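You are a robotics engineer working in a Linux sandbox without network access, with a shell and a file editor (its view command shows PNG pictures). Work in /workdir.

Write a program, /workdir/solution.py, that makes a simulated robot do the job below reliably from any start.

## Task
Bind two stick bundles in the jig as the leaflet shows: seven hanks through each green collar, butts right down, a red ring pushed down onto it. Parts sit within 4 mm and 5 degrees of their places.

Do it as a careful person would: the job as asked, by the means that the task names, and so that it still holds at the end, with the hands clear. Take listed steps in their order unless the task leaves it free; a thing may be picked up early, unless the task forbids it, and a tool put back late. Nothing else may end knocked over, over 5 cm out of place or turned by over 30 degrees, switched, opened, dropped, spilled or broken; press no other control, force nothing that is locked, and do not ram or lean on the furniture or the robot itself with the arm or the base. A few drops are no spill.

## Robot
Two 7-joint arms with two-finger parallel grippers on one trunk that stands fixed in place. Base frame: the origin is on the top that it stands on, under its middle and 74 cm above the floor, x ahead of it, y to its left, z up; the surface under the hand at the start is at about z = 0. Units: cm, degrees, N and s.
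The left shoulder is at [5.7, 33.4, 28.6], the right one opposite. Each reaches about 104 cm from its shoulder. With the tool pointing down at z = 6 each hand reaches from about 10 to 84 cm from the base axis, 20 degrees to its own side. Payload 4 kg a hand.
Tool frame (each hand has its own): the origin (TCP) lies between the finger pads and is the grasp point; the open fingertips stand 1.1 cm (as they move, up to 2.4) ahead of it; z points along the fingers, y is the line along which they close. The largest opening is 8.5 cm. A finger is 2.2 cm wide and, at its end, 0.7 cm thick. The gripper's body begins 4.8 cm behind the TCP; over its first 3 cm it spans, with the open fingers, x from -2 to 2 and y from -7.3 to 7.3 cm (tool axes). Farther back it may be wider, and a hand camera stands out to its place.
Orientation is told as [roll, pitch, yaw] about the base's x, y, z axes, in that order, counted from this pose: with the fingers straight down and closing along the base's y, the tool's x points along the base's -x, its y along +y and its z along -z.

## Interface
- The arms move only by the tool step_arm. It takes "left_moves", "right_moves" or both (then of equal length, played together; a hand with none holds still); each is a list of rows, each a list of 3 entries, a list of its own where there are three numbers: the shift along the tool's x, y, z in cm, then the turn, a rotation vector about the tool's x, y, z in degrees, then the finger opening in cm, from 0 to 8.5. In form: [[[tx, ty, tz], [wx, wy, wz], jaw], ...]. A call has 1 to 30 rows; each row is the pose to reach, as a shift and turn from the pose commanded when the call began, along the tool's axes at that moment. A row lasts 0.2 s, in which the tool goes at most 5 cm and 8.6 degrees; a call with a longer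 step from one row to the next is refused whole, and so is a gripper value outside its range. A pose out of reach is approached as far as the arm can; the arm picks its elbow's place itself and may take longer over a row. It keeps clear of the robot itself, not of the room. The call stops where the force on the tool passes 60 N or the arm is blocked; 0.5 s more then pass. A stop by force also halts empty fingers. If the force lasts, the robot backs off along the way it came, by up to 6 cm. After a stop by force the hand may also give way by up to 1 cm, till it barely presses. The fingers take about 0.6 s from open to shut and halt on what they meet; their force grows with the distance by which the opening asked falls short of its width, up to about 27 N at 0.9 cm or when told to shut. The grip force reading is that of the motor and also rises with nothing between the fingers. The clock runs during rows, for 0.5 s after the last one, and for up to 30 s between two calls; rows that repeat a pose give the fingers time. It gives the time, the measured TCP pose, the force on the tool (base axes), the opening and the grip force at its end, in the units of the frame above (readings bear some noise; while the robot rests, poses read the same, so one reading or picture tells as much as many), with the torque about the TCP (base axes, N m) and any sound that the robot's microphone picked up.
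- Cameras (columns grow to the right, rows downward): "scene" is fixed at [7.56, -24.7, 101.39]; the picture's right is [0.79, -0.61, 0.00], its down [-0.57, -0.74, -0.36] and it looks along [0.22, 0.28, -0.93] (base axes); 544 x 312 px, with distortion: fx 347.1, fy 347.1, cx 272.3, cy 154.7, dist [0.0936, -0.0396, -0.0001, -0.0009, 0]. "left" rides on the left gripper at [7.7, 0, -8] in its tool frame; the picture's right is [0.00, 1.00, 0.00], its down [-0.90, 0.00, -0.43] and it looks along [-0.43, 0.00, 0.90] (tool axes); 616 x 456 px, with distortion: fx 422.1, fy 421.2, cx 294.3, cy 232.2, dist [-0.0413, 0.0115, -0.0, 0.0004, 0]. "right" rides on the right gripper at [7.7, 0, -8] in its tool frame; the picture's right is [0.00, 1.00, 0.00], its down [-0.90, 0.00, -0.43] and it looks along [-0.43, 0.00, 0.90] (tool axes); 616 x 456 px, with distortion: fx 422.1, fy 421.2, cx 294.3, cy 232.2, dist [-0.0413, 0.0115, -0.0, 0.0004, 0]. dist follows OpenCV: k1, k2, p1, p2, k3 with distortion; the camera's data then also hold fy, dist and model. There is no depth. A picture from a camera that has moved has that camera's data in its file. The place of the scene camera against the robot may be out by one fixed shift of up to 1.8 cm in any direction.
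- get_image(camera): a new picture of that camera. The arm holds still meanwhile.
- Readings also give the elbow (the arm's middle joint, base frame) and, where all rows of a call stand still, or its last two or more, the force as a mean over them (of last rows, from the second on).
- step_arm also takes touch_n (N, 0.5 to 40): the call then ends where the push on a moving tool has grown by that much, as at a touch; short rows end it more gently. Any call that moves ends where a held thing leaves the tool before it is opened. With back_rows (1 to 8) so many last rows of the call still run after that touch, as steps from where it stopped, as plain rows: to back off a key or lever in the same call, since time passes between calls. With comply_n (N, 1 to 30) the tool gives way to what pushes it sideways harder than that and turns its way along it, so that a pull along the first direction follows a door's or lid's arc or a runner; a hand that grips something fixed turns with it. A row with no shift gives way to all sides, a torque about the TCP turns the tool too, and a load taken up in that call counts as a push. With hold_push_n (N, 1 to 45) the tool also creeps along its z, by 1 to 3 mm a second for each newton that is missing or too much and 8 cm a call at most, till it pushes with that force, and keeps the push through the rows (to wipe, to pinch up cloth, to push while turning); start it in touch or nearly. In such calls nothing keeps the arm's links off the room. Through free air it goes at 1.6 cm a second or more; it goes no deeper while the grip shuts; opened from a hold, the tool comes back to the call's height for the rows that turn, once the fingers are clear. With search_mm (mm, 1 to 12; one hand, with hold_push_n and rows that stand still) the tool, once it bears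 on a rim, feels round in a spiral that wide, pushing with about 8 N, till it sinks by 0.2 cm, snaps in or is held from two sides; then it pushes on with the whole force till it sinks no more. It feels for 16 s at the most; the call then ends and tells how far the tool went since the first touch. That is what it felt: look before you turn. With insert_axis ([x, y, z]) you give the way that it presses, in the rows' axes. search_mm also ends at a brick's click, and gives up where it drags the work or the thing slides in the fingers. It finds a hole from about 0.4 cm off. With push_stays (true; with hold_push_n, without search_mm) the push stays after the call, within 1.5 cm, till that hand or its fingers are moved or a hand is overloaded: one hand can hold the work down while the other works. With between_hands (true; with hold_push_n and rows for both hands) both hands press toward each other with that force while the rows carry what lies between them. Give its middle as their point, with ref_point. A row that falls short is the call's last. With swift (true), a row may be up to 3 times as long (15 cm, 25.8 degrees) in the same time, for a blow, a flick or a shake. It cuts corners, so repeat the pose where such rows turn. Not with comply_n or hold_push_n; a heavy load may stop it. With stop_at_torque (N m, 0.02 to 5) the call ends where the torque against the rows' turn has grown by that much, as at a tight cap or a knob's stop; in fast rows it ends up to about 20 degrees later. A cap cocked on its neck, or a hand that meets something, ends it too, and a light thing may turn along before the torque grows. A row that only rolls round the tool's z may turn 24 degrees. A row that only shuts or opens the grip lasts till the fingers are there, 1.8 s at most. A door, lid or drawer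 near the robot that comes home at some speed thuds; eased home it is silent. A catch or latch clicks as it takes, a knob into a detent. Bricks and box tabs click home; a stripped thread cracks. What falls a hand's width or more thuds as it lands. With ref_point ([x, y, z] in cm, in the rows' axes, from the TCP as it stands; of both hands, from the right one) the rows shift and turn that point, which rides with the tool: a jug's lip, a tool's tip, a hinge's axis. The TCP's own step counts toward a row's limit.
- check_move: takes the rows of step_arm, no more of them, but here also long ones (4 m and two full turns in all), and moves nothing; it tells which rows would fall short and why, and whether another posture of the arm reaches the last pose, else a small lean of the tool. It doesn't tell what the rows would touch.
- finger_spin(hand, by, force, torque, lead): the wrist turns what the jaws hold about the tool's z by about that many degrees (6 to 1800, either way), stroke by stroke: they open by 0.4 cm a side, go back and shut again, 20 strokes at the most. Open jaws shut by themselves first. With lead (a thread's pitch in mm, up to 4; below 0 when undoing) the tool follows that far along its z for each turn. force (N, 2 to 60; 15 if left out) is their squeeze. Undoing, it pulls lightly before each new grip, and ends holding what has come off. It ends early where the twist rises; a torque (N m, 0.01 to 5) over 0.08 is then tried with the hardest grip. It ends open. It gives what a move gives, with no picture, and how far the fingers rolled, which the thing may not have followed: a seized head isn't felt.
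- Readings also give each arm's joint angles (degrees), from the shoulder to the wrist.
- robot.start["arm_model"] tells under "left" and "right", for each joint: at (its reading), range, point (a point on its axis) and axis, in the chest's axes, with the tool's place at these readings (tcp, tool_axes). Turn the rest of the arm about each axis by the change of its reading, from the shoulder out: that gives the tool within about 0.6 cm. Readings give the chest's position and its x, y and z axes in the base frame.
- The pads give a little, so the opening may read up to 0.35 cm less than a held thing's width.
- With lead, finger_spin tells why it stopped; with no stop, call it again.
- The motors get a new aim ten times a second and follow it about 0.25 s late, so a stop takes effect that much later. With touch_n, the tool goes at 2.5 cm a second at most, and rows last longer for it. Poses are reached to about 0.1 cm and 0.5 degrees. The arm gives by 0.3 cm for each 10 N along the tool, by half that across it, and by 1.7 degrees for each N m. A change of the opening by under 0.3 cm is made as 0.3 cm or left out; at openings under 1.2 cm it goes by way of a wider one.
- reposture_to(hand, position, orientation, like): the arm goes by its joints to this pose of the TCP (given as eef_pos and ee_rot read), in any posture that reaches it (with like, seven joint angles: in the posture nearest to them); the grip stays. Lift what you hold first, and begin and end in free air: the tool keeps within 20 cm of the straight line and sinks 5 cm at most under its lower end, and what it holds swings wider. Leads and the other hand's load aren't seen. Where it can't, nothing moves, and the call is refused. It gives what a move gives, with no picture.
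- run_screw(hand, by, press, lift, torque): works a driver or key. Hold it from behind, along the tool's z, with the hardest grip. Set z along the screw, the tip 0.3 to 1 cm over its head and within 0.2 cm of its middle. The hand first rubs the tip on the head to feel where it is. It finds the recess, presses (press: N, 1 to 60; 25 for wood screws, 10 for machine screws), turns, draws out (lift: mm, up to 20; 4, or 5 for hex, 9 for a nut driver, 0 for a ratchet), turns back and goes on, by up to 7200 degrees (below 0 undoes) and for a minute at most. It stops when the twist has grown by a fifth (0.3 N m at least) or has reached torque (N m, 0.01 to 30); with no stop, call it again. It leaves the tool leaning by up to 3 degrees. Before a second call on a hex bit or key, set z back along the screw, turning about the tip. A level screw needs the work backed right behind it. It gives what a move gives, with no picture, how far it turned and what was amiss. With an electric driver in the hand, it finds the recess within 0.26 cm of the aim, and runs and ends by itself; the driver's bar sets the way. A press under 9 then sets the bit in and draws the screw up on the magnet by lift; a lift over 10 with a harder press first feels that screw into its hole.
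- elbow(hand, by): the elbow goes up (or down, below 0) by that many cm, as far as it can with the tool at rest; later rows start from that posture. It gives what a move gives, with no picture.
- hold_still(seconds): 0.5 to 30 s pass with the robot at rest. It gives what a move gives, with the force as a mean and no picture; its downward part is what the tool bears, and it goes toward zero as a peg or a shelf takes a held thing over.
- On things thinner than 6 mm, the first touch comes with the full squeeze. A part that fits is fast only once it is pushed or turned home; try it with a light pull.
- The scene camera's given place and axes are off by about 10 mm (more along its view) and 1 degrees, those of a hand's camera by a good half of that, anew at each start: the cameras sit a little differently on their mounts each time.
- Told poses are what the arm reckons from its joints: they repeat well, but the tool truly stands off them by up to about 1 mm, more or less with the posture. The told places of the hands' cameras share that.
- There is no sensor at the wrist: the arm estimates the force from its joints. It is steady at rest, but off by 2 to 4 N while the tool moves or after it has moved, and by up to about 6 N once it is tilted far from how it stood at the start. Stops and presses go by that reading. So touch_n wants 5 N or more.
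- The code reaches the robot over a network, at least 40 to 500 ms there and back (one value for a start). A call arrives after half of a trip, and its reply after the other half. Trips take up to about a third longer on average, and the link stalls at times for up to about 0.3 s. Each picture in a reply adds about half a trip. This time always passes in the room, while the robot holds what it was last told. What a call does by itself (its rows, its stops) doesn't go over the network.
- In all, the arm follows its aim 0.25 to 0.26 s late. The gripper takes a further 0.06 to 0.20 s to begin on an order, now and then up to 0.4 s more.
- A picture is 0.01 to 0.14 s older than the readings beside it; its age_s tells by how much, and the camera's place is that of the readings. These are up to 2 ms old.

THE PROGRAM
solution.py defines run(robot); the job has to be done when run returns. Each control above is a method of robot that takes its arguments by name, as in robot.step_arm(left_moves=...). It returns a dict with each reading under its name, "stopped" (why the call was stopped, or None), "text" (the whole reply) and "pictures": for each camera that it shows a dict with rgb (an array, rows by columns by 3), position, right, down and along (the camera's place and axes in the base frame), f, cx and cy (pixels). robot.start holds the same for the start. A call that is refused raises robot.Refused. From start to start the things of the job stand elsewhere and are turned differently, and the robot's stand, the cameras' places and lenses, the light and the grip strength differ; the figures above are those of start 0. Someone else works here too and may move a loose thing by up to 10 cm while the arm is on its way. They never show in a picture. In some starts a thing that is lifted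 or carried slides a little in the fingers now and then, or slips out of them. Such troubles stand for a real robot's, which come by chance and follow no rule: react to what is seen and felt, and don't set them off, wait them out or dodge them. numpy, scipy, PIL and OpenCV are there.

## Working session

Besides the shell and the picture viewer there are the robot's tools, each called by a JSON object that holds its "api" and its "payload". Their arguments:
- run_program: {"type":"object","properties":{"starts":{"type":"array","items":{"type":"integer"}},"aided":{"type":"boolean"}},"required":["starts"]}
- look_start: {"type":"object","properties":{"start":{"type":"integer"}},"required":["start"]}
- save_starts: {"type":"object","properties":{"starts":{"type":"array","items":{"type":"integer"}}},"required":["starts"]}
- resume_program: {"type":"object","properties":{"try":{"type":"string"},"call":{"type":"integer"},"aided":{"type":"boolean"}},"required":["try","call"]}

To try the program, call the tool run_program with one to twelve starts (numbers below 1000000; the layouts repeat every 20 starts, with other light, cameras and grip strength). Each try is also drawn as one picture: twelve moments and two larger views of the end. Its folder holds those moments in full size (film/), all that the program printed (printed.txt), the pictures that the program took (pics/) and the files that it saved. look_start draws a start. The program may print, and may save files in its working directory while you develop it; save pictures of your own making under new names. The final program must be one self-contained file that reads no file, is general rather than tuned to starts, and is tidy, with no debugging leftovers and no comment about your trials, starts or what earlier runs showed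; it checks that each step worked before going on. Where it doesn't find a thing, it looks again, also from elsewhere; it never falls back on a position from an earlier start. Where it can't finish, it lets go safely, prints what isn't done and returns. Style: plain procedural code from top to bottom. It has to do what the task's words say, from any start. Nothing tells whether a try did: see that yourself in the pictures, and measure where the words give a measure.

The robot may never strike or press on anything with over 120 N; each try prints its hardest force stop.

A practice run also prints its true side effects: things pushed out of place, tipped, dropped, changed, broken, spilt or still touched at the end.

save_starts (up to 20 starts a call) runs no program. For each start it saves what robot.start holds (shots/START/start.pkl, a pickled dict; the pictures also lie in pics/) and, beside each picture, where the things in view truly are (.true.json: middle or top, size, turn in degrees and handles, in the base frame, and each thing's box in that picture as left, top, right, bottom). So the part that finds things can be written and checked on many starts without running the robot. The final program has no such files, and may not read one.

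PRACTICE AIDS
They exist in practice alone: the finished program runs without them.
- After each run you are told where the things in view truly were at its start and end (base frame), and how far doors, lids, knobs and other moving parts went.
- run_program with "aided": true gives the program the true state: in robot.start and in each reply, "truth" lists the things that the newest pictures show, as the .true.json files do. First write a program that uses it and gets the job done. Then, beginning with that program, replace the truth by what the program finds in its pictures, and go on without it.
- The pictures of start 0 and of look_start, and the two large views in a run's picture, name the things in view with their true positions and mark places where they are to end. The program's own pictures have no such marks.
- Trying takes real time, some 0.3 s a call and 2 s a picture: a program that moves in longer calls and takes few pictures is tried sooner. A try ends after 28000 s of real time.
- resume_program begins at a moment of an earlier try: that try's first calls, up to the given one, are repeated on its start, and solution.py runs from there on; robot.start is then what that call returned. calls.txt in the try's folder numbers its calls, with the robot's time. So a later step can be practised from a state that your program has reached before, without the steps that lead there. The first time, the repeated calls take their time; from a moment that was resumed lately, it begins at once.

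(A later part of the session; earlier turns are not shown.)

```bash
cd /workdir; cat src/a_head.py src/b_vision.py
```

```text
"""Bind two stick bundles in the jig: collars, centre hanks, outer hanks, rings.

Lengths are in cm and angles in degrees. A hand's pose is (x, y, z, yaw, pitch, roll), a place on the
table is (x, y, yaw). Collars and rings are "bands". Each hand serves the socket and the rack on its
own side, and helps the other with a part that has fallen.
"""
from contextlib import suppress
from itertools import combinations, cycle, islice, product
from types import SimpleNamespace

import cv2
import numpy as np
from scipy.ndimage import gaussian_filter1d, map_coordinates, maximum_filter
from scipy.optimize import least_squares, minimize
from scipy.spatial import KDTree
from scipy.spatial.transform import Rotation

# The robot.
SIDE = {'left': 1, 'right': -1}
OTHER = {'left': 'right', 'right': 'left'}
CAMERA = np.array([7.7, 0, -8])
CAMERA_TILT = 25.7
UPPER_ARM, FOREARM, WRIST = 42.0, 31.4, 31.0
TRAVEL_Z, TABLE_EDGE_X = 34.0, -9.0
UP = np.array([0, 0, 1.0])

# The jig, the racks and the parts.
SOCKET_Y, RIM_Z, LEDGE_Z, FLOOR_Z, CELL_PITCH = 7.0, 4.15, 3.4, 1.2, 1.37
RACK_OFFSET, RACK_Z, HOLE_FLOOR_Z = (5.0, 26.0), 4.0, 0.8
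HOLES = [(2.5, -7.5), (-2.5, -5), (2.5, -2.5), (-2.5, 0), (2.5, 2.5), (-2.5, 5), (2.5, 7.5)]
BAND_R, BORE_R, BAND_BEVEL = 2.35, 2.07, 0.3
HEIGHT = {'collar': 2.8, 'ring': 1.6}
HANK_LENGTH, HANK_R, TIES = 25.0, 0.6, (7.8, 15.33)
COLLAR_TOP_Z = LEDGE_Z + HEIGHT['collar']
BUNDLE_TOP_Z = FLOOR_Z + HANK_LENGTH

bot = SimpleNamespace()


class Mishap(Exception):
    """A step went wrong and has to be begun again."""


class Slip(Mishap):
    """The part has left the fingers."""


class NoWay(Mishap):
    """A part can't be found or reached as things stand."""


# ---------------------------------------------------------------- pictures

def prepare(shot, hand):
    """A picture with its camera and the measures of colour and edges that the finders use."""
    rgb = shot['rgb'].astype(np.float32)
    log = np.log(cv2.GaussianBlur(rgb, (0, 0), 0.7) + 12)
    slope = cv2.Sobel(log, -1, 1, 0, scale=1 / 8) + 1j * cv2.Sobel(log, -1, 0, 1, scale=1 / 8)
    square = (slope ** 2).sum(2)
    red = log @ np.float32([1, -2, 1])
    return SimpleNamespace(
        hand=hand, shot=shot, log=log, red=red - np.median(red), yellow=log @ np.float32([0.5, 0.5, -1]),
        straw=cv2.GaussianBlur(log @ np.float32([-0.75, 2.5, -1.5]), (0, 0), 1.0),
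        edges=square / (abs(square) + 0.002), origin=np.array(shot['position'], float),
        axes=np.column_stack([shot['right'], shot['down'], shot['along']]))


def camera(pic):
    """The true place and axes of a picture's camera."""
    mount = bot.mount[pic.hand]
    return pic.origin + pic.axes @ mount[:3], pic.axes @ Rotation.from_rotvec(mount[3:], degrees=True).as_matrix()


def project(pic, points):
    """Pixels (column + 1j * row) of points in the base frame."""
    eye, axes = camera(pic)
    seen, shot = (points - eye) @ axes, pic.shot
    ray = (seen[..., 0] + 1j * seen[..., 1]) / np.maximum(seen[..., 2], 1)
    r2 = np.minimum(abs(ray) ** 2, 1.5)
    k1, k2, p1, p2, _ = shot['dist']
    ray = ray * (1 + k1 * r2 + k2 * r2 ** 2) + 2 * r2 * (p2 + 1j * p1) + ray ** 2 * (p2 - 1j * p1)
    return shot['f'] * ray.real + shot['cx'] + 1j * (shot['fy'] * ray.imag + shot['cy'])


def back_project(pic, pixel, z):
    """The point at height z that a pixel shows."""
    eye, axes = camera(pic)
    shot = pic.shot
    lens = np.array([[shot['f'], 0, shot['cx']], [0, shot['fy'], shot['cy']], [0, 0, 1]])
    ray = axes @ [*cv2.undistortPoints(np.array([[pixel]], float), lens, np.array(shot['dist'], float))[0, 0], 1]
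    return eye + ray * (z - eye[2]) / min(ray[2], -0.05)


def sample(image, pixels, order=1):
    return map_coordinates(image, [pixels.imag, pixels.real], order=order, mode='nearest')


def inside(pic, pixels):
    rows, columns = pic.red.shape
    return (abs(pixels.real - columns / 2) < columns / 2 - 4) & (abs(pixels.imag - rows / 2) < rows / 2 - 4)


# ---------------------------------------------------------------- outlines: arrays of (point, tangent)

def circle(x, y, z, radius, count):
    angle = np.arange(count) * 2 * np.pi / count
    out = np.column_stack([np.cos(angle), np.sin(angle), 0 * angle])
    return np.stack([[x, y, z] + radius * out, np.cross(UP, out)], 1)


def rectangle(half_x, half_y, z):
    sides = [[[x, y, z], [0, 1, 0]] for x in (-half_x, half_x) for y in np.arange(0.5 - half_y, half_y, 0.5)]
    ends = [[[x, y, z], [1, 0, 0]] for y in (-half_y, half_y) for x in np.arange(0.5 - half_x, half_x, 0.25)]
    return np.array(sides + ends)


def turned(yaw):
    return Rotation.from_euler('z', yaw, degrees=True).as_matrix()


def at(place, x, y, z):
    """The base frame's point for a point given in the axes of a place."""
    return turned(place[2]) @ [x, y, z] + [*place[:2], 0]


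def placed(outline, place):
    return outline @ turned(place[2]).T + [[*place[:2], 0], [0, 0, 0]]


def trace(pic, outline):
    """Pixels of an outline, and its normals there."""
    pixels = project(pic, outline[..., 0, :])
    ahead = project(pic, outline[..., 0, :] + 0.01 * outline[..., 1, :]) - pixels
    return pixels, 1j * ahead / (abs(ahead) + 1e-9)


def match(pic, outline, reach, step):
    """Shifts of an outline on a level grid, and how well each follows the picture's edges (up to 1)."""
    xs, ys = (np.arange(-r, r + step / 2, step) for r in reach)
    shifts = np.stack(np.meshgrid(xs, ys, 0.0, indexing='ij'), -1)[:, :, 0]
    score = 0
    for (point, _), normal in zip(outline, trace(pic, outline)[1]):
        pixels = project(pic, point + shifts)
        score = score + (sample(pic.edges, pixels, 0) / normal ** 2).real * inside(pic, pixels)
    return shifts, score / len(outline)


def edges_near(pic, outline, reach):
    """The strongest edge across each point of an outline: pixels, normals and whether there is one."""
    pixels, normals = trace(pic, outline)
    steps = np.arange(-reach - 0.5, reach + 0.6, 0.1)
    across = pixels[:, None] + steps * normals[:, None]
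    light = np.exp(pic.log)
    slope = np.linalg.norm([gaussian_filter1d(sample(light[..., c], across), 5, order=1, mode='nearest')
                            for c in range(3)], axis=0)
    best = slope.argmax(1)
    found = (abs(steps[best]) < reach - 0.3) & (slope.max(1) > 0.4) & inside(pic, pixels)
    return pixels + steps[best] * normals, normals, found


def misfit(pic, outline, edges):
    pixels, normals, found = edges
    return ((project(pic, outline[:, 0]) - pixels) / normals).real[found]


# ---------------------------------------------------------------- the jig and the racks

RIM = np.concatenate([circle(0, 0, RIM_Z, radius, 48) for radius in (3.36, 2.63)])
JIG = np.concatenate([placed(RIM, (0, y, 0)) for y in (-SOCKET_Y, SOCKET_Y)]
                     + [circle(x, y, 1.33, 0.35, 10) for x in (-3, 3) for y in (-11.8, 11.8)])
RACK = rectangle(4.5, 9.5, RACK_Z)


def find_jig(pic):
    """The jig's place, from the rims of its two sockets, or None."""
    middle = back_project(pic, (pic.shot['cx'], pic.shot['cy']), 0)
    shifts, score = match(pic, placed(RIM[::2], (*middle[:2], 0)), (30, 30), 0.2)
    peaks = (score == maximum_filter(score, 15)) & (score > 0.3)
    pairs = [(s + t, a, b) for (s, a), (t, b) in combinations(zip(score[peaks], shifts[peaks] + middle), 2)
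             if abs(np.linalg.norm(a - b) - 2 * SOCKET_Y) < 0.7]
    if not pairs:
        return None
    _, a, b = max(pairs, key=lambda pair: pair[0])
    along = (a - b) * np.sign(a[1] - b[1])
    return np.array([*(a + b)[:2] / 2, np.degrees(np.arctan2(-along[0], along[1]))])


def calibrate(hand, pics, place):
    """Fits the hand camera's mount and the jig's place to several views. Returns the place, or None."""
    def rim_errors(v, rims):
        bot.mount[hand] = v[3:]
        errors = np.array([project(pic, at(v, 0, y, RIM_Z)) - pixel for pic, y, pixel in rims])
        return np.concatenate([errors.real, errors.imag, v[3:]])

    def edge_errors(v, edges):
        bot.mount[hand] = v[3:]
        return np.concatenate([misfit(pic, placed(JIG, v), e) for pic, e in zip(pics, edges)] + [v[3:]])

    v = np.r_[place, np.zeros(6)]
    for reach, step, lowest in ((3, 0.1, 30), (0.4, 0.04, 0)):
        bot.mount[hand], rims = v[3:], []
        for pic, y in product(pics, (-SOCKET_Y, SOCKET_Y)):
            centre = at(v, 0, y, RIM_Z)
            shifts, score = match(pic, placed(RIM[::2], (*centre[:2], 0)), (reach, reach), step)
            if score.max() > 0.4 and pic.origin[2] > lowest:
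                rims.append((pic, y, project(pic, centre + shifts[score == score.max()][0])))
        if len(rims) < 6:
            return None
        v = least_squares(rim_errors, v, args=(rims,), loss='soft_l1').x
    for reach in (3, 2, 2):
        bot.mount[hand] = v[3:]
        edges = [edges_near(pic, placed(JIG, v), reach) for pic in pics]
        v = least_squares(edge_errors, v, args=(edges,), loss='soft_l1', f_scale=0.3).x
    errors = edge_errors(v, edges)
    note('calibrate', hand, len(rims), v, len(errors), np.median(abs(errors)))
    return v[:3] if np.median(abs(errors)) < 0.65 else None


def refine(pic, outline, place):
    """A place shifted so that the outline lies on the picture's edges, or None where it doesn't."""
    shift = np.zeros(2)
    for reach in (4, 2):
        edges = edges_near(pic, placed(outline, place + [*shift, 0]), reach * max(1, 30 / pic.origin[2]))
        if edges[2].sum() < 30:
            return None
        fit = least_squares(lambda v: misfit(pic, placed(outline, place + [*v, 0]), edges), shift,
                            loss='cauchy', f_scale=0.5)
        shift = fit.x
    note('refine', shift, len(fit.fun), np.mean(abs(fit.fun) < 1))
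    return place + [*shift, 0] if np.mean(abs(fit.fun) < 1) > 0.4 else None


def find_rack(pic, near):
    """The place of the rack that stands near the given place, or None."""
    tries = [(*match(pic, placed(RACK[::2], near + [0, 0, turn]), (8, 8), 0.1), turn) for turn in (-4, -2, 0, 2, 4)]
    shifts, score, turn = max(tries, key=lambda t: t[1].max())
    note('rack', score.max(), shifts[score == score.max()][0], turn)
    if score.max() < 0.25:
        return None
    return refine(pic, RACK, near + [*shifts[score == score.max()][0, :2], turn])


# ---------------------------------------------------------------- collars and rings ("bands")

def band_mask(pic, kind):
    """The pixels that have a band's colour."""
    return np.uint8(pic.red > 0.4 if kind == 'ring' else pic.red < -0.35)


def foot(kind, centre, axis):
    """The point under a band's centre that is level with its lowest edge."""
    return centre - UP * (axis[2] * HEIGHT[kind] / 2 + np.hypot(*axis[:2]) * BAND_R)


def silhouette(eye, centre, axis, height, angle):
    """Points on a band's outer border and on its hole's, as seen from an eye, and which of the latter show.

    They lie at the given angles round it, counted from the eye's side.
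    """
    rise = (eye - centre) @ axis
    axis, rise = axis * np.sign(rise), max(abs(rise), 0.1)
    toward = eye - centre - rise * axis
    away = np.linalg.norm(toward)
    out = (np.outer(np.cos(angle), toward) + np.outer(np.sin(angle), np.cross(axis, toward))) / away
    facing = np.cos(angle) * away
    outer = centre + BAND_R * out + np.outer(np.where(facing > BAND_R, -0.5, 0.5), axis * (height - 0.2))
    inner = centre + BORE_R * out + np.outer(np.where(facing > BORE_R, 0.5, -0.5), axis * (height - 0.4))
    return outer, inner, 2 * abs(facing - BORE_R) * BORE_R * rise > 1.2 * height * (away ** 2 + BORE_R ** 2)


def fit_band(pics, kind, centre, axis, slack, tilt=0.0):
    """Fits a band to the border of its colour, from a guess that may be off by slack (x, y, z) and tilt.

    Returns its centre and axis, and the share of its outline that lies on that border. Of a ring round
    a bundle only the near half counts.
    """
    half = kind == 'ring' and centre[2] < BUNDLE_TOP_Z - 2 and apart(centre, socket(pics[0].hand, 0)) < BORE_R
    sights, angles = [], np.arange(-24, 24) * np.pi / (44 if half else 24)
    for pic in pics:
        mask, eye = band_mask(pic, kind), camera(pic)[0]
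        gap = cv2.distanceTransform(1 - mask, cv2.DIST_L2, 5) - cv2.distanceTransform(mask, cv2.DIST_L2, 5)
        sights.append((pic, eye, cv2.GaussianBlur(gap, (0, 0), 1.0), pic.shot['f'] / np.linalg.norm(centre - eye)))
    freedom = np.array([*slack, *[np.radians(tilt)] * 3, 0.05])

    def pose(v):
        return centre + (v * freedom)[:3], Rotation.from_rotvec((v * freedom)[3:6]).apply(axis)

    def errors(v, holes):
        band = pose(v)
        for (pic, eye, gap, scale), open_part in zip(sights, holes):
            outer, inner, _ = silhouette(eye, *band, HEIGHT[kind], angles)
            pixels = project(pic, np.concatenate([outer, inner[open_part]]))
            yield np.where(inside(pic, pixels), sample(gap, pixels) / scale + v[6] * freedom[6], 1)

    def cost(v, holes, spread):
        return sum(np.log1p((error / spread) ** 2).mean() for error in errors(v, holes)) + 0.01 * v @ v

    v = np.zeros(7)
    for spread in (0.5, 0.1):
        holes = [silhouette(sight[1], *pose(v), HEIGHT[kind], angles)[2] for sight in sights]
        v = minimize(cost, v, args=(holes, spread), method='BFGS', options={'eps': 0.01, 'gtol': 1e-3}).x
    shares = [np.mean(abs(error) < max(0.13, 1.2 / sight[3])) for error, sight in zip(errors(v, holes), sights)]
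    middle, normal = pose(v)
    return middle, normal * np.copysign(1, normal[2]), np.mean(shares)


def patches(pic, kind):
    """The middle pixels of the patches that have a band's colour and about its size."""
    mask = cv2.morphologyEx(band_mask(pic, kind), cv2.MORPH_CLOSE, np.ones((11, 11), np.uint8))
    for x, y, wide, high, area in cv2.connectedComponentsWithStats(mask)[2][1:]:
        pixel = (x + wide / 2, y + high / 2)
        scale = pic.shot['f'] / np.linalg.norm(back_project(pic, pixel, 1) - pic.origin)
        if area > 2 * scale ** 2 and 3.5 < max(wide, high) / scale < 14:
            yield pixel


def band_pose(pics, kind, near):
    """The centre, axis and quality of the band that several pictures show near a point, level or not."""
    def fit(axis, tilt):
        centre, axis, _ = fit_band(pics, kind, near, axis, (1, 1, 2), tilt)
        shares = sorted(fit_band([pic], kind, centre, axis, (0.1, 0.1, 0))[2] for pic in pics)
        return centre, axis, np.mean(shares[-2:])

    level = fit(UP, 0)
    if level[2] > 0.85:
        return level
    guesses = [turned(yaw) @ [np.sin(tilt), 0, np.cos(tilt)]
               for tilt, yaws in ((0.5, (0, 120, 240)), (1.5, (0, 60, 120))) for yaw in yaws]
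    tilted = max((fit(axis, 20) for axis in guesses), key=lambda band: band[2])
    note('level', level, 'tilted', tilted)
    slope, sunk = np.hypot(*tilted[1][:2]), max(0, -foot(kind, *tilted[:2])[2])
    return tilted if slope > 0.17 and tilted[2] > level[2] + 0.08 + 0.17 * slope + 0.25 * sunk else level


def find_bands(pics, kind):
    """The bands of a kind over the table that at least two of the pictures show, as (centre, axis, quality)."""
    cover = [cv2.GaussianBlur(band_mask(pic, kind).astype(np.float32), (0, 0), 14) for pic in pics]
    sightings, found = [], []
    for pic in pics:
        for pixel in patches(pic, kind):
            ray = np.array([back_project(pic, pixel, z) for z in np.arange(1, 28, 0.5)])
            covered = np.array([sample(image, project(other, ray)) * inside(other, project(other, ray))
                                for other, image in zip(pics, cover)])
            best = np.sqrt(covered).sum(0).argmax()
            sightings.append((ray[best], [other for other, amount in zip(pics, covered[:, best]) if amount > 0.05]))
    for near, showing in sorted(sightings, key=lambda sighting: -len(sighting[1])):
        if len(showing) > 1 and near[0] > TABLE_EDGE_X and all(np.linalg.norm(near - band[0]) > 3.5 for band in found):
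            found.append(band_pose(showing, kind, near))
            note('band', kind, near, len(showing), *found[-1])
    return [band for band in found if band[0][2] > 0]


def ring_height(pic, middle):
    """The height of the lower edge of a ring round the bundle that stands at middle, or None."""
    toward = np.angle(complex(*(camera(pic)[0] - middle)[:2])) + np.linspace(-0.8, 0.8, 17)
    zs = np.arange(RIM_Z, BUNDLE_TOP_Z + 4, 0.1)
    x, y = middle[0] + BAND_R * np.cos(toward), middle[1] + BAND_R * np.sin(toward)
    pixels = project(pic, np.stack(np.broadcast_arrays(x, y, zs[:, None]), -1))
    red = (sample(band_mask(pic, 'ring'), pixels, 0) * inside(pic, pixels)).mean(1)
    edge = np.correlate(red, np.repeat([-1, 1], 12) / 12)
    note('ring height', zs[edge.argmax() + 12], edge.max())
    return zs[edge.argmax() + 12] - BAND_BEVEL if edge.max() > 0.2 else None


# ---------------------------------------------------------------- a hank between the fingers

def peaks(profile):
    """A profile in units of its usual spread."""
    return profile / (1.5 * np.median(abs(profile)) + 1e-9)


def fit_hank(pic, grip, axes, length):
    """Measures a hank that hangs from the grip point along the z of axes, about length long.

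    Returns its butt, the direction from top to butt, and how clearly both ties showed.
    """
    eye = (camera(pic)[0] - grip) @ axes

    def seen(image, x, y, z):
        return sample(image, project(pic, grip + np.stack(np.broadcast_arrays(x, y, z), -1) @ axes.T))

    # Sideways: the straight strip that stands out best.
    zs, ys = np.arange(5, length - 1, 0.4), np.arange(-3.5, 3.51, 0.025)
    strip = 0
    for image in (pic.yellow, -0.3 * pic.log[..., 2]):
        slope = np.clip(gaussian_filter1d(seen(image, 0, ys, zs[:, None]), 2.5, order=1), -0.03, 0.03)
        strip = strip + np.roll(slope, 23, 1) - np.roll(slope, -23, 1)
    y_top, y_butt = np.meshgrid(np.arange(-0.5, 0.51, 0.02), np.arange(-2.8, 2.81, 0.02))
    line = y_top[..., None] + (y_butt - y_top)[..., None] * zs / length
    score = map_coordinates(strip, [np.indices(line.shape)[2], (line - ys[0]) / 0.025], order=1).mean(-1)
    y_top, y_butt = y_top.flat[score.argmax()], y_butt.flat[score.argmax()]

    # Lengthways: the white ties and the butt, by the angle under which the camera sees them.
    rays = np.arange(1, 40, 0.02)
    slant = np.tan(np.radians(rays))[:, None]
    depth = np.minimum((eye[0] - HANK_R) / slant, length - eye[2])
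    round_ = np.radians(np.linspace(-50, 50, 13))
    front = (eye[0] - depth * slant + HANK_R * (np.cos(round_) - 1),
             y_top + (y_butt - y_top) * (eye[2] + depth) / length + HANK_R * np.sin(round_), eye[2] + depth)
    straw = seen(pic.yellow, *front).mean(1)
    tie = peaks(gaussian_filter1d(straw - 0.5 * seen(pic.log[..., 2], *front).mean(1), 9, order=2))
    butt = peaks(gaussian_filter1d(straw, 12, order=1))

    def marks(x_butt, slide):
        levels = [length + slide - height for height in (0.75, *TIES)]
        return [np.degrees(np.arctan2(eye[0] - HANK_R - x_butt * z / (length + slide), z - eye[2])) for z in levels]

    grid = np.meshgrid(np.arange(-5, 5, 0.04), np.arange(-1.5, 2.9, 0.05))
    score = sum(weight * np.arcsinh(np.interp(mark, rays, profile) / 2)
                for mark, profile, weight in zip(marks(*grid), (butt, tie, tie), (0.7, 1, 1)))
    score -= 0.15 * sum(np.log1p((values / 0.3) ** 2) for values in grid)
    guess = [values.flat[score.argmax()] for values in grid]
    found = [np.where(abs(rays - mark) < 0.3, profile, -np.inf).argmax()
             for mark, profile in zip(marks(*guess), (butt, tie, tie))]
    x_butt, slide = least_squares(lambda v: (marks(*v) - rays[found]) / [0.15, 0.04, 0.06], guess, loss='cauchy').x
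    down = axes @ [x_butt, y_butt - y_top, length + slide]
    note('hank', np.array([x_butt, slide, y_top, y_butt]), marks(x_butt, slide) - rays[found], np.array([butt[found[0]], *tie[found[1:]]]))
    return grip + axes @ [x_butt, y_butt, length + slide], down / np.linalg.norm(down), tie[found[1:]].min()
```

```bash
cd /workdir; cat src/ba_stray.py src/c_motion.py
```

```text
# ---------------------------------------------------------------- a hank that has fallen

def blank_out(pic, standing):
    """Marks what tells nothing of a fallen hank: the open fingers, the collars and the standing hanks (balls)."""
    rows, columns = pic.red.shape
    pic.blank = cv2.dilate(band_mask(pic, 'collar'), np.ones((5, 5), np.uint8))
    pic.blank[int(0.64 * rows):, abs(np.arange(columns) - pic.shot['cx']) > 0.2 * columns] = 1
    eye, axes = camera(pic)
    centres, radii = standing[:, :3], standing[:, 3]
    for pixel, depth, radius in zip(project(pic, centres), (centres - eye) @ axes[:, 2], radii):
        cv2.circle(pic.blank, (int(pixel.real), int(pixel.imag)), int(radius * pic.shot['f'] / max(depth, 5)), 1, -1)


def in_view(pic, pixels):
    return inside(pic, pixels) & (sample(pic.blank, pixels, 0) == 0)


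def straw_cloud(pics, spot, contrast):
    """Points round the spot that show as thin straw from every side, with at least that contrast."""
    grid = np.mgrid[-36:36:0.5, -36:36:0.5].reshape(2, -1).T + spot[:2]
    cloud = []
    for z in np.arange(HANK_R, 30, 0.6):
        points, votes = np.column_stack([grid, np.full(len(grid), z)]), np.zeros((2, len(grid)))
        for pic in pics:
            size = int(pic.shot['f'] / max(pic.origin[2] - z, 12)) * 2 + 1
            thin = cv2.morphologyEx(pic.straw, cv2.MORPH_TOPHAT, np.ones((size, size), np.uint8))
            pixels = project(pic, points)
            shown, found = in_view(pic, pixels), sample(thin, pixels, 0) > contrast
            votes += [shown & found, shown & ~found]
            alive = votes[1] <= len(pics) // 5
            points, votes = points[alive], votes[:, alive]
        cloud.append(points[votes[0] >= 3 + votes[1]])
    return np.concatenate(cloud)


def strip(pics, point, direction, marks):
    """How far a strip as wide as a hank stands out from both its sides, per picture and mark along a line."""
    points, contrast = point + marks[:, None] * direction, []
    for pic in pics:
        across = np.cross(point - camera(pic)[0], direction)
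        offsets = np.outer([-0.3, 0, 0.3, -0.9, 0.9], across / np.linalg.norm(across))
        pixels = project(pic, points + offsets[:, None])
        values = sample(pic.straw, pixels)
        contrast.append(np.ma.array(values[:3].mean(0) - values[3:].max(0), mask=~in_view(pic, pixels[1])))
    return np.ma.array(contrast)


def straight_runs(cloud):
    """Lines (point, direction) through the longest straight runs of a cloud."""
    dice = np.random.default_rng(0)
    for _ in range(6):
        if len(cloud) < 20:
            return
        best = (0, None)
        for a, b in cloud[dice.integers(len(cloud), size=(500, 2))]:
            if 5 < np.linalg.norm(b - a) < HANK_LENGTH:
                direction = (b - a) / np.linalg.norm(b - a)
                near = np.linalg.norm(np.cross(cloud - a, direction), axis=1) < 0.7
                length = len(np.unique(((cloud[near] - a) @ direction).round())) + near.sum() / 100
                if length > best[0]:
                    best = (length, near)
        if best[0] < 9:
            return
        point = cloud[best[1]].mean(0)
        direction = np.linalg.svd(cloud[best[1]] - point, full_matrices=False)[2][0]
        yield point, direction
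        cloud = cloud[np.linalg.norm(np.cross(cloud - point, direction), axis=1) > 1.6]


def fit_run(pics, point, direction):
    """Fits a hank's length of a line to the pictures. Returns its middle, direction and quality."""
    half = np.arange(-12, 12.1, 0.5)

    def quality(middle, way):
        shown = np.tanh(strip(pics, middle, way, half) / 0.15).clip(0)
        return np.mean(shown.sum(0).filled(0) / np.maximum(shown.count(0), 2))

    for _ in range(2):
        point = max((point + t * direction for t in np.arange(-12, 12.1, 0.5)), key=lambda p: quality(p, direction))
        sideways = np.linalg.svd(direction[None])[2][1:]

        def line(v):
            way = direction + v[2:] @ sideways / 12
            return point + v[:2] @ sideways, way / np.linalg.norm(way)

        fit = minimize(lambda v: -quality(*line(v)), np.zeros(4), method='Nelder-Mead',
                       options={'initial_simplex': 0.5 * np.eye(5, 4), 'xatol': 0.02})
        point, direction = line(fit.x)
    shown = np.tanh(strip(pics, point, direction, half) / 0.15).clip(0)
    return point, direction, np.mean((shown.sum(0).filled(0) - 1.5).clip(0) / (np.maximum(shown.count(0), 3) - 1.5))


def hank_ends(pics, middle, direction):
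    """The top of the hank along a line and its direction to the butt, and how well its ends and ties show."""
    marks = np.arange(-20, 20, 0.05)
    contrast, straw = strip(pics, middle, direction, marks), []
    for pic in pics:
        toward = np.cross(direction, np.cross(camera(pic)[0] - middle, direction))
        surface = middle + marks[:, None] * direction + HANK_R * toward / np.linalg.norm(toward)
        straw.append(sample(pic.yellow, project(pic, surface)))
    rise, dip = (np.tanh(np.ma.array(slope, mask=contrast.mask).mean(0).filled(0)) for slope in (
        gaussian_filter1d(contrast.data.clip(0, 0.4), 6, order=1) / 0.015,
        gaussian_filter1d(straw, 5, order=2) / 0.002))

    def score(centre, sign):
        butt, *ties, top = centre + sign * (HANK_LENGTH / 2 - np.array([0, *TIES, HANK_LENGTH]))
        ends = sign * (0.5 * np.interp(top, marks, rise) - np.interp(butt, marks, rise))
        return np.interp(ties, marks, dip).sum() + ends - 0.02 * centre ** 2

    signs = (-1, 1) if abs(direction[2]) < 0.4 else (-np.sign(direction[2]),)
    centre, sign = max(product(np.arange(-6, 6, 0.05), signs), key=lambda pair: score(*pair))
    note('ends', centre, score(centre, sign), max(score(c, -sign) for c in np.arange(-6, 6, 0.05)))
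    return middle + (centre - sign * HANK_LENGTH / 2) * direction, sign * direction, score(centre, sign)


def find_hank(pics, spot):
    """The fallen hank that the pictures show best round a spot, as (top, direction to the butt, quality), or None."""
    runs = [fit_run(pics, *line) for faint in (0.14, 0.07) for line in straight_runs(straw_cloud(pics, spot, faint))]
    note('runs', *[f'{np.round(m, 1)} {np.round(d, 2)} {q:.2f}' for m, d, q in runs if q > 0.15])
    for middle, direction, quality in sorted(runs, key=lambda run: -run[2]):
        if quality > 0.25 and -2 < middle[2] - abs(direction[2]) * HANK_LENGTH / 2 < 9:
            top, down, marks = hank_ends(pics, middle, direction)
            if marks > 0.75:
                return top, down, quality
    return None


# ---------------------------------------------------------------- moving

def posed(point, yaw, pitch=0.0, roll=0.0):
    return np.array([*point, yaw, pitch, roll], float)


def pointing(point, yaw, direction):
    """The pose with the fingers along a direction."""
    x, y, z = direction @ turned(yaw)
    return posed(point, yaw, np.degrees(np.arctan2(-x, -z)), np.degrees(np.arcsin(y)))


def tool_axes(pose):
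    return Rotation.from_euler('xyz', pose[..., [5, 4, 3]], degrees=True).as_matrix() * [-1, 1, -1]


def measured(hand):
    """The tool's point and axes as the arm reads them."""
    turn = Rotation.from_euler('xyz', bot.now[hand + '_ee_rot'], degrees=True)
    return np.array(bot.now[hand + '_eef_pos']), turn.as_matrix() * [-1, 1, -1]


def take_bearings(hand):
    """Makes the pose that the arm reads the one that moves begin from."""
    roll, pitch, yaw = bot.now[hand + '_ee_rot']
    bot.sent[hand] = measured(hand)
    bot.aim[hand] = posed(bot.sent[hand][0], yaw, pitch, roll)


def width(hand):
    return bot.now[hand + '_gripper_width']


def between(poses, step, turn):
    """Poses along the straight lines through the given ones, without the first."""
    rows = [max(np.linalg.norm(change[:3]) / step, abs(change[3:]).sum() / turn) for change in np.diff(poses, axis=0)]
    return np.concatenate([np.linspace(a, b, int(count) + 2)[1:] for a, b, count in zip(poses, poses[1:], rows)])


def rows_for(hand, way):
    point, axes = bot.sent[hand]
    return {hand + '_moves': [[((pose[:3] - point) @ axes).tolist(),
                               Rotation.from_matrix(axes.T @ tool_axes(pose)).as_rotvec(degrees=True).tolist(),
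                               bot.jaw[hand]] for pose in way]}


def astray(hand, pose):
    """How far the tool is off a pose, in units of what is normal."""
    point, axes = measured(hand)
    return np.maximum(np.linalg.norm(point - pose[..., :3], axis=-1) / 0.3,
                      np.linalg.norm(axes - tool_axes(pose), axis=(-1, -2)) / 0.025)


def order(control, **arguments):
    try:
        return getattr(bot.robot, control)(**arguments)
    except bot.robot.Refused as refusal:
        raise Mishap(f'{control} was refused: {refusal}') from refusal


def play(hand, way, **until):
    """One call of the arm along the way. Keeps track of the commanded pose; tells whether it got there."""
    bot.now = order('step_arm', **rows_for(hand, way), **until)
    reached = way[-1]
    short = 'out of reach' in bot.now['text'] and astray(hand, reached) > 1
    if bot.now['stopped'] or short:
        line = between([bot.aim[hand], *way], 0.05, 0.2)
        reached = line[astray(hand, line).argmin()]
    bot.aim[hand], bot.sent[hand] = reached, measured(hand) if short else (reached[:3], tool_axes(reached))
    if bot.held[hand] and width(hand) < 0.5 * bot.held[hand]:
        bot.held[hand] = 0
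        raise Slip('the part slipped out of the fingers')
    if short:
        raise Mishap('the arm could not reach its pose')
    return not bot.now['stopped']


def move(hand, *poses, step=4.0, touch=None):
    """Goes through the poses; short ones keep the angles before them. With touch (N), False tells of one."""
    full = [bot.aim[hand]]
    for pose in poses:
        full.append(np.array([*pose, *full[-1][len(pose):]], float))
    way = between(full, step, 8)
    for first in range(0, len(way), 30):
        if not play(hand, way[first:first + 30], **({'touch_n': touch} if touch else {})):
            if touch:
                return False
            raise Mishap(bot.now['stopped'])
    if not touch and astray(hand, way[-1]) > 1:
        note('ASTRAY', hand, astray(hand, way[-1]))
        bot.sent[hand] = measured(hand)
        play(hand, way[-1:])
    return True


def shifted(pose, shift):
    return pose + posed(shift, 0)


def lifted(pose, z):
    return shifted(pose, UP * max(0, z - pose[2]))


def jaws(hand, opening):
    """Sets the opening and returns the width reached."""
    bot.jaw[hand], bot.held[hand] = float(opening), 0
    play(hand, [bot.aim[hand]])
    return width(hand)


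def grasp(hand, least, most):
    """Shuts the fingers on a part whose width has to lie between least and most."""
    opening = bot.jaw[hand]
    if not least < jaws(hand, 0) < most:
        jaws(hand, opening)
        raise Mishap('the fingers did not close on the part')
    bot.held[hand], bot.origin[hand] = width(hand), bot.aim[hand]


def in_tool(hand, point):
    origin, axes = measured(hand)
    return (point - origin) @ axes


def in_base(hand, point):
    origin, axes = measured(hand)
    return origin + axes @ point


def steered(hand, point, target):
    """The pose that brings a point of the tool to the target, at the present angles."""
    return shifted(bot.aim[hand], target - in_base(hand, point))


def look(hand):
    return prepare(order('get_image', camera=hand)['pictures'][hand], hand)


def view(target, height, yaw, pitch):
    """The pose in which the camera looks at a spot of the table from a height."""
    axes = tool_axes(posed((0, 0, 0), yaw, pitch))
    along = axes @ [-np.sin(np.radians(CAMERA_TILT)), 0, np.cos(np.radians(CAMERA_TILT))]
    return posed([*target[:2], 0] + along * height / along[2] - axes @ CAMERA, yaw, pitch)


def park(hand):
    """Raises the hand, takes it aside and sets the arm in its elbow-up posture."""
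    home = posed((38, 42 * SIDE[hand], 44), 90 * SIDE[hand])
    for pose in (lifted(bot.aim[hand], 37), home):
        with suppress(Mishap):
            move(hand, pose)
        with suppress(Mishap):
            bot.now = order('reposture_to', hand=hand, position=home[:3].tolist(), orientation=[0, 0, home[3]],
                            like=[-16, 3, 0, 80, 0, 98, 106])
            if not bot.now['stopped']:
                bot.aim[hand], bot.sent[hand] = home, (home[:3], tool_axes(home))
                return
            take_bearings(hand)
    if astray(hand, home) > 5:
        raise Mishap('the arm could not be taken aside')


def reachable(hand, way):
    reply = order('check_move', **rows_for(hand, between([bot.aim[hand], *way], 40, 100)))
    if 'every row is in reach' not in reply['text']:
        note('CHECK', hand, way[-1], reply['text'][:300])
    return 'every row is in reach' in reply['text']


def take_turn(hand):
    """Clears the work area for a hand."""
    if bot.working == OTHER[hand]:
        park(OTHER[hand])
    bot.working = hand


# ---------------------------------------------------------------- keeping clear of things

def rod(a, b, radius):
    """A rod as a row of balls (x, y, z, radius)."""
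    points = np.linspace(a, b, int(np.linalg.norm(np.subtract(a, b)) / radius) + 2)
    return np.column_stack([points, np.full(len(points), radius)])


def hand_shape(opening):
    """The hand with its camera and its wrist as balls, in the tool's axes."""
    pad, tip = opening / 2, 2.4 - opening / 9
    half = np.array([(0.5, pad + 0.4, tip - 0.6, 0.7), (-0.5, pad + 0.4, tip - 0.6, 0.7),
                     (0, pad + 0.9, tip - 2.2, 1.2), (0, 2.4 + 0.37 * opening, -2.8, 2.0),
                     (0, 4.4 + opening / 9, -6.7, 2.2), (5.8, 2.6, -15.5, 2.6)])
    return np.concatenate([half, half * [1, -1, 1, 1], rod((0, 0, -12), (0, 0, -27), 3.9),
                           [(0, 0, -8, 3.0), (-4, 0, -10.2, 2.6), (7.9, 0, -10, 2.2), (0, 0, -WRIST, 5.5)]])


ROBOT = np.concatenate([rod((0, 0, 0), (0, 0, 3), 5.8), rod((4.5, 0, 10), (-8, 0, 10), 3.5),
                        rod((1, 0, 10), (-13, 0, 66), 2.6)] + [rod((6, y, 0), (6, y, 29), 5.5) for y in (-33, 33)])


def standing_hanks():
    """The hanks in the racks and in the sockets, as balls."""
    things = [np.zeros((0, 4))]
    for side in SIDE:
        things += [np.linspace([*hole(side, i) + 3 * UP, 0.8], [*hole(side, i) + [0.8, 0, 24.5], 1.5], 30)
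                   for i in bot.holes[side]]
        things += [np.linspace([*cell(side, bot.jig[side], bearing) + 5 * UP, 0.8],
                               [*cell(side, bot.jig[side], bearing) + 26 * UP, 1.1], 30) for bearing in bot.cells[side]]
    return np.concatenate(things)


def obstacles(hand, spot, bare):
    """What the hand has to keep clear of when it works at a spot; low things don't count for a bare way round it."""
    jig = bot.jig[hand]
    things = [rod(at(jig, x, -12, 0), at(jig, x, 12, 0), 1.3) for x in (-3, 3)]
    for side in SIDE:
        things += [[(*socket(side, 1.5, jig), 3.4), (*socket(side, 4, jig), 2.7)]]
        things += [rod(at(bot.rack[side], x, -7.5, 1.6), at(bot.rack[side], x, 7.5, 1.6), 2.5) for x in (-2.3, 2.3)]
    things += [[(*centre - 0.5 * UP, 2.6)] for bands in bot.bands.values() for centre, _ in bands]
    things = np.concatenate(things)
    matter = (np.linalg.norm(things[:, :2] - spot[:2], axis=1) >= bare) & (things[:, 2] + things[:, 3] > spot[2] + 0.8)
    y = 33 * SIDE[OTHER[hand]]
    return np.concatenate([things[matter], standing_hanks(), ROBOT, rod((6, y, 29), (8, y, 70), 5.5)])


def before_leaflet(hand, points):
    """How far points lie before the nearest place in which the leaflet may lean behind the jig."""
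    ahead = (points - [*bot.jig[hand][:2], 0]) @ turned(bot.jig[hand][2])
    return 0.87 * (10.5 - ahead[..., 0]) + 0.5 * ahead[..., 2]


def margins(hand, poses, shape, things, room):
    """How far, at the worst of the poses, the arm keeps from things, from the leaflet and from its joints' ends.

    The leaflet is known to stand farther back by room.
    """
    axes, shoulder = tool_axes(poses), np.array([6, 33 * SIDE[hand], 28.6])
    wrist = poses[:, :3] - WRIST * axes[:, :, 2]
    span = np.linalg.norm(wrist - shoulder, axis=1, keepdims=True)
    out = (wrist - shoulder) / span
    normal = np.cross(UP, out) / np.linalg.norm(out[:, :2], axis=1, keepdims=True)
    cosine = np.clip((UPPER_ARM ** 2 + span ** 2 - FOREARM ** 2) / (2 * UPPER_ARM * span), -1, 1)
    elbow = shoulder + UPPER_ARM * (cosine * out + np.sqrt(1 - cosine ** 2) * np.cross(out, normal))
    hinge = np.cross(wrist - elbow, axes[:, :, 2])

    def angle(a, b):
        return np.degrees(np.arctan2(np.linalg.norm(np.cross(a, b), axis=1), (a * b).sum(1)))

    bend = angle(wrist - elbow, axes[:, :, 2])
    joints = [span - 25, 70.5 - span, (bend - 10) / 4, (118 - bend) / 4, (130 - angle(hinge, normal)) / 4,
              np.maximum(165 - angle(hinge, -axes[:, :, 1]), 0) / 4]
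    balls = np.concatenate([poses[:, None, :3] + shape[:, :3] @ axes.transpose(0, 2, 1),
                            np.linspace(wrist, elbow, 6, axis=1)[:, 1:]], 1).reshape(-1, 3)
    radii = np.tile(np.r_[shape[:, 3], [5.0] * 5], len(poses))
    distance, nearest = KDTree(things[:, :3]).query(balls, 10)
    leaflet = np.maximum(before_leaflet(hand, balls) + room, balls[:, 2] - 28)
    return np.array([((distance - things[nearest, 3]).min(1) - radii).min(), (leaflet - radii).min(),
                     *map(np.min, joints)])


def routes(hand, goal):
    """Ways to a pose: up to a low or a high level, across directly or by the front of the jig, and down."""
    front = posed(at(bot.jig[hand], -5, SIDE[hand] * SOCKET_Y, 0), 90 * SIDE[hand], goal[4])
    return [[lifted(bot.aim[hand], z), *[lifted(pose, z) for pose in via], lifted(goal, z), goal]
            for z, via in ((13, []), (TRAVEL_Z, []), (TRAVEL_Z, [front]))]


def options(hand, ways, spot, bare, opening, dislike=0.0):
    """The clear ones among a hand's ways to work at a spot, as (cost, hand, way)."""
    things, shape, clear = obstacles(hand, spot, bare), hand_shape(opening), []
    room = max(0, bare - 0.8 - before_leaflet(hand, spot))
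    for way in ways:
        gaps = margins(hand, between([bot.aim[hand], *way], 3, 12), shape, things, room)
        yaw, pitch, roll = way[-1][3:]
        plainness = np.hypot(pitch, roll) / 30 + abs(yaw - 90 * SIDE[hand]) / 100 + len(way) / 4
        plainness += way[0][2] / 8 if bot.held[hand] else 0
        failures = sum(np.linalg.norm((way[-1] - pose) * [1, 1, 1, 0.05, 0.1, 0.1]) < 2 for pose in bot.failed)
        if gaps.min() > -0.3:
            clear.append(((np.maximum(2.5 - gaps, 0) ** 2).sum() + plainness + 3 * failures + dislike, hand, way))
    return clear


def best_way(choices):
    """The hand and the way of the cheapest option that is in the arm's reach."""
    for _, hand, way in sorted(choices, key=lambda choice: choice[0])[:15]:
        note('way', hand, len(choices), len(way), way[0][2], way[-1], _)
        if reachable(hand, way):
            return hand, way
    raise NoWay('there is no clear way to the part')
```

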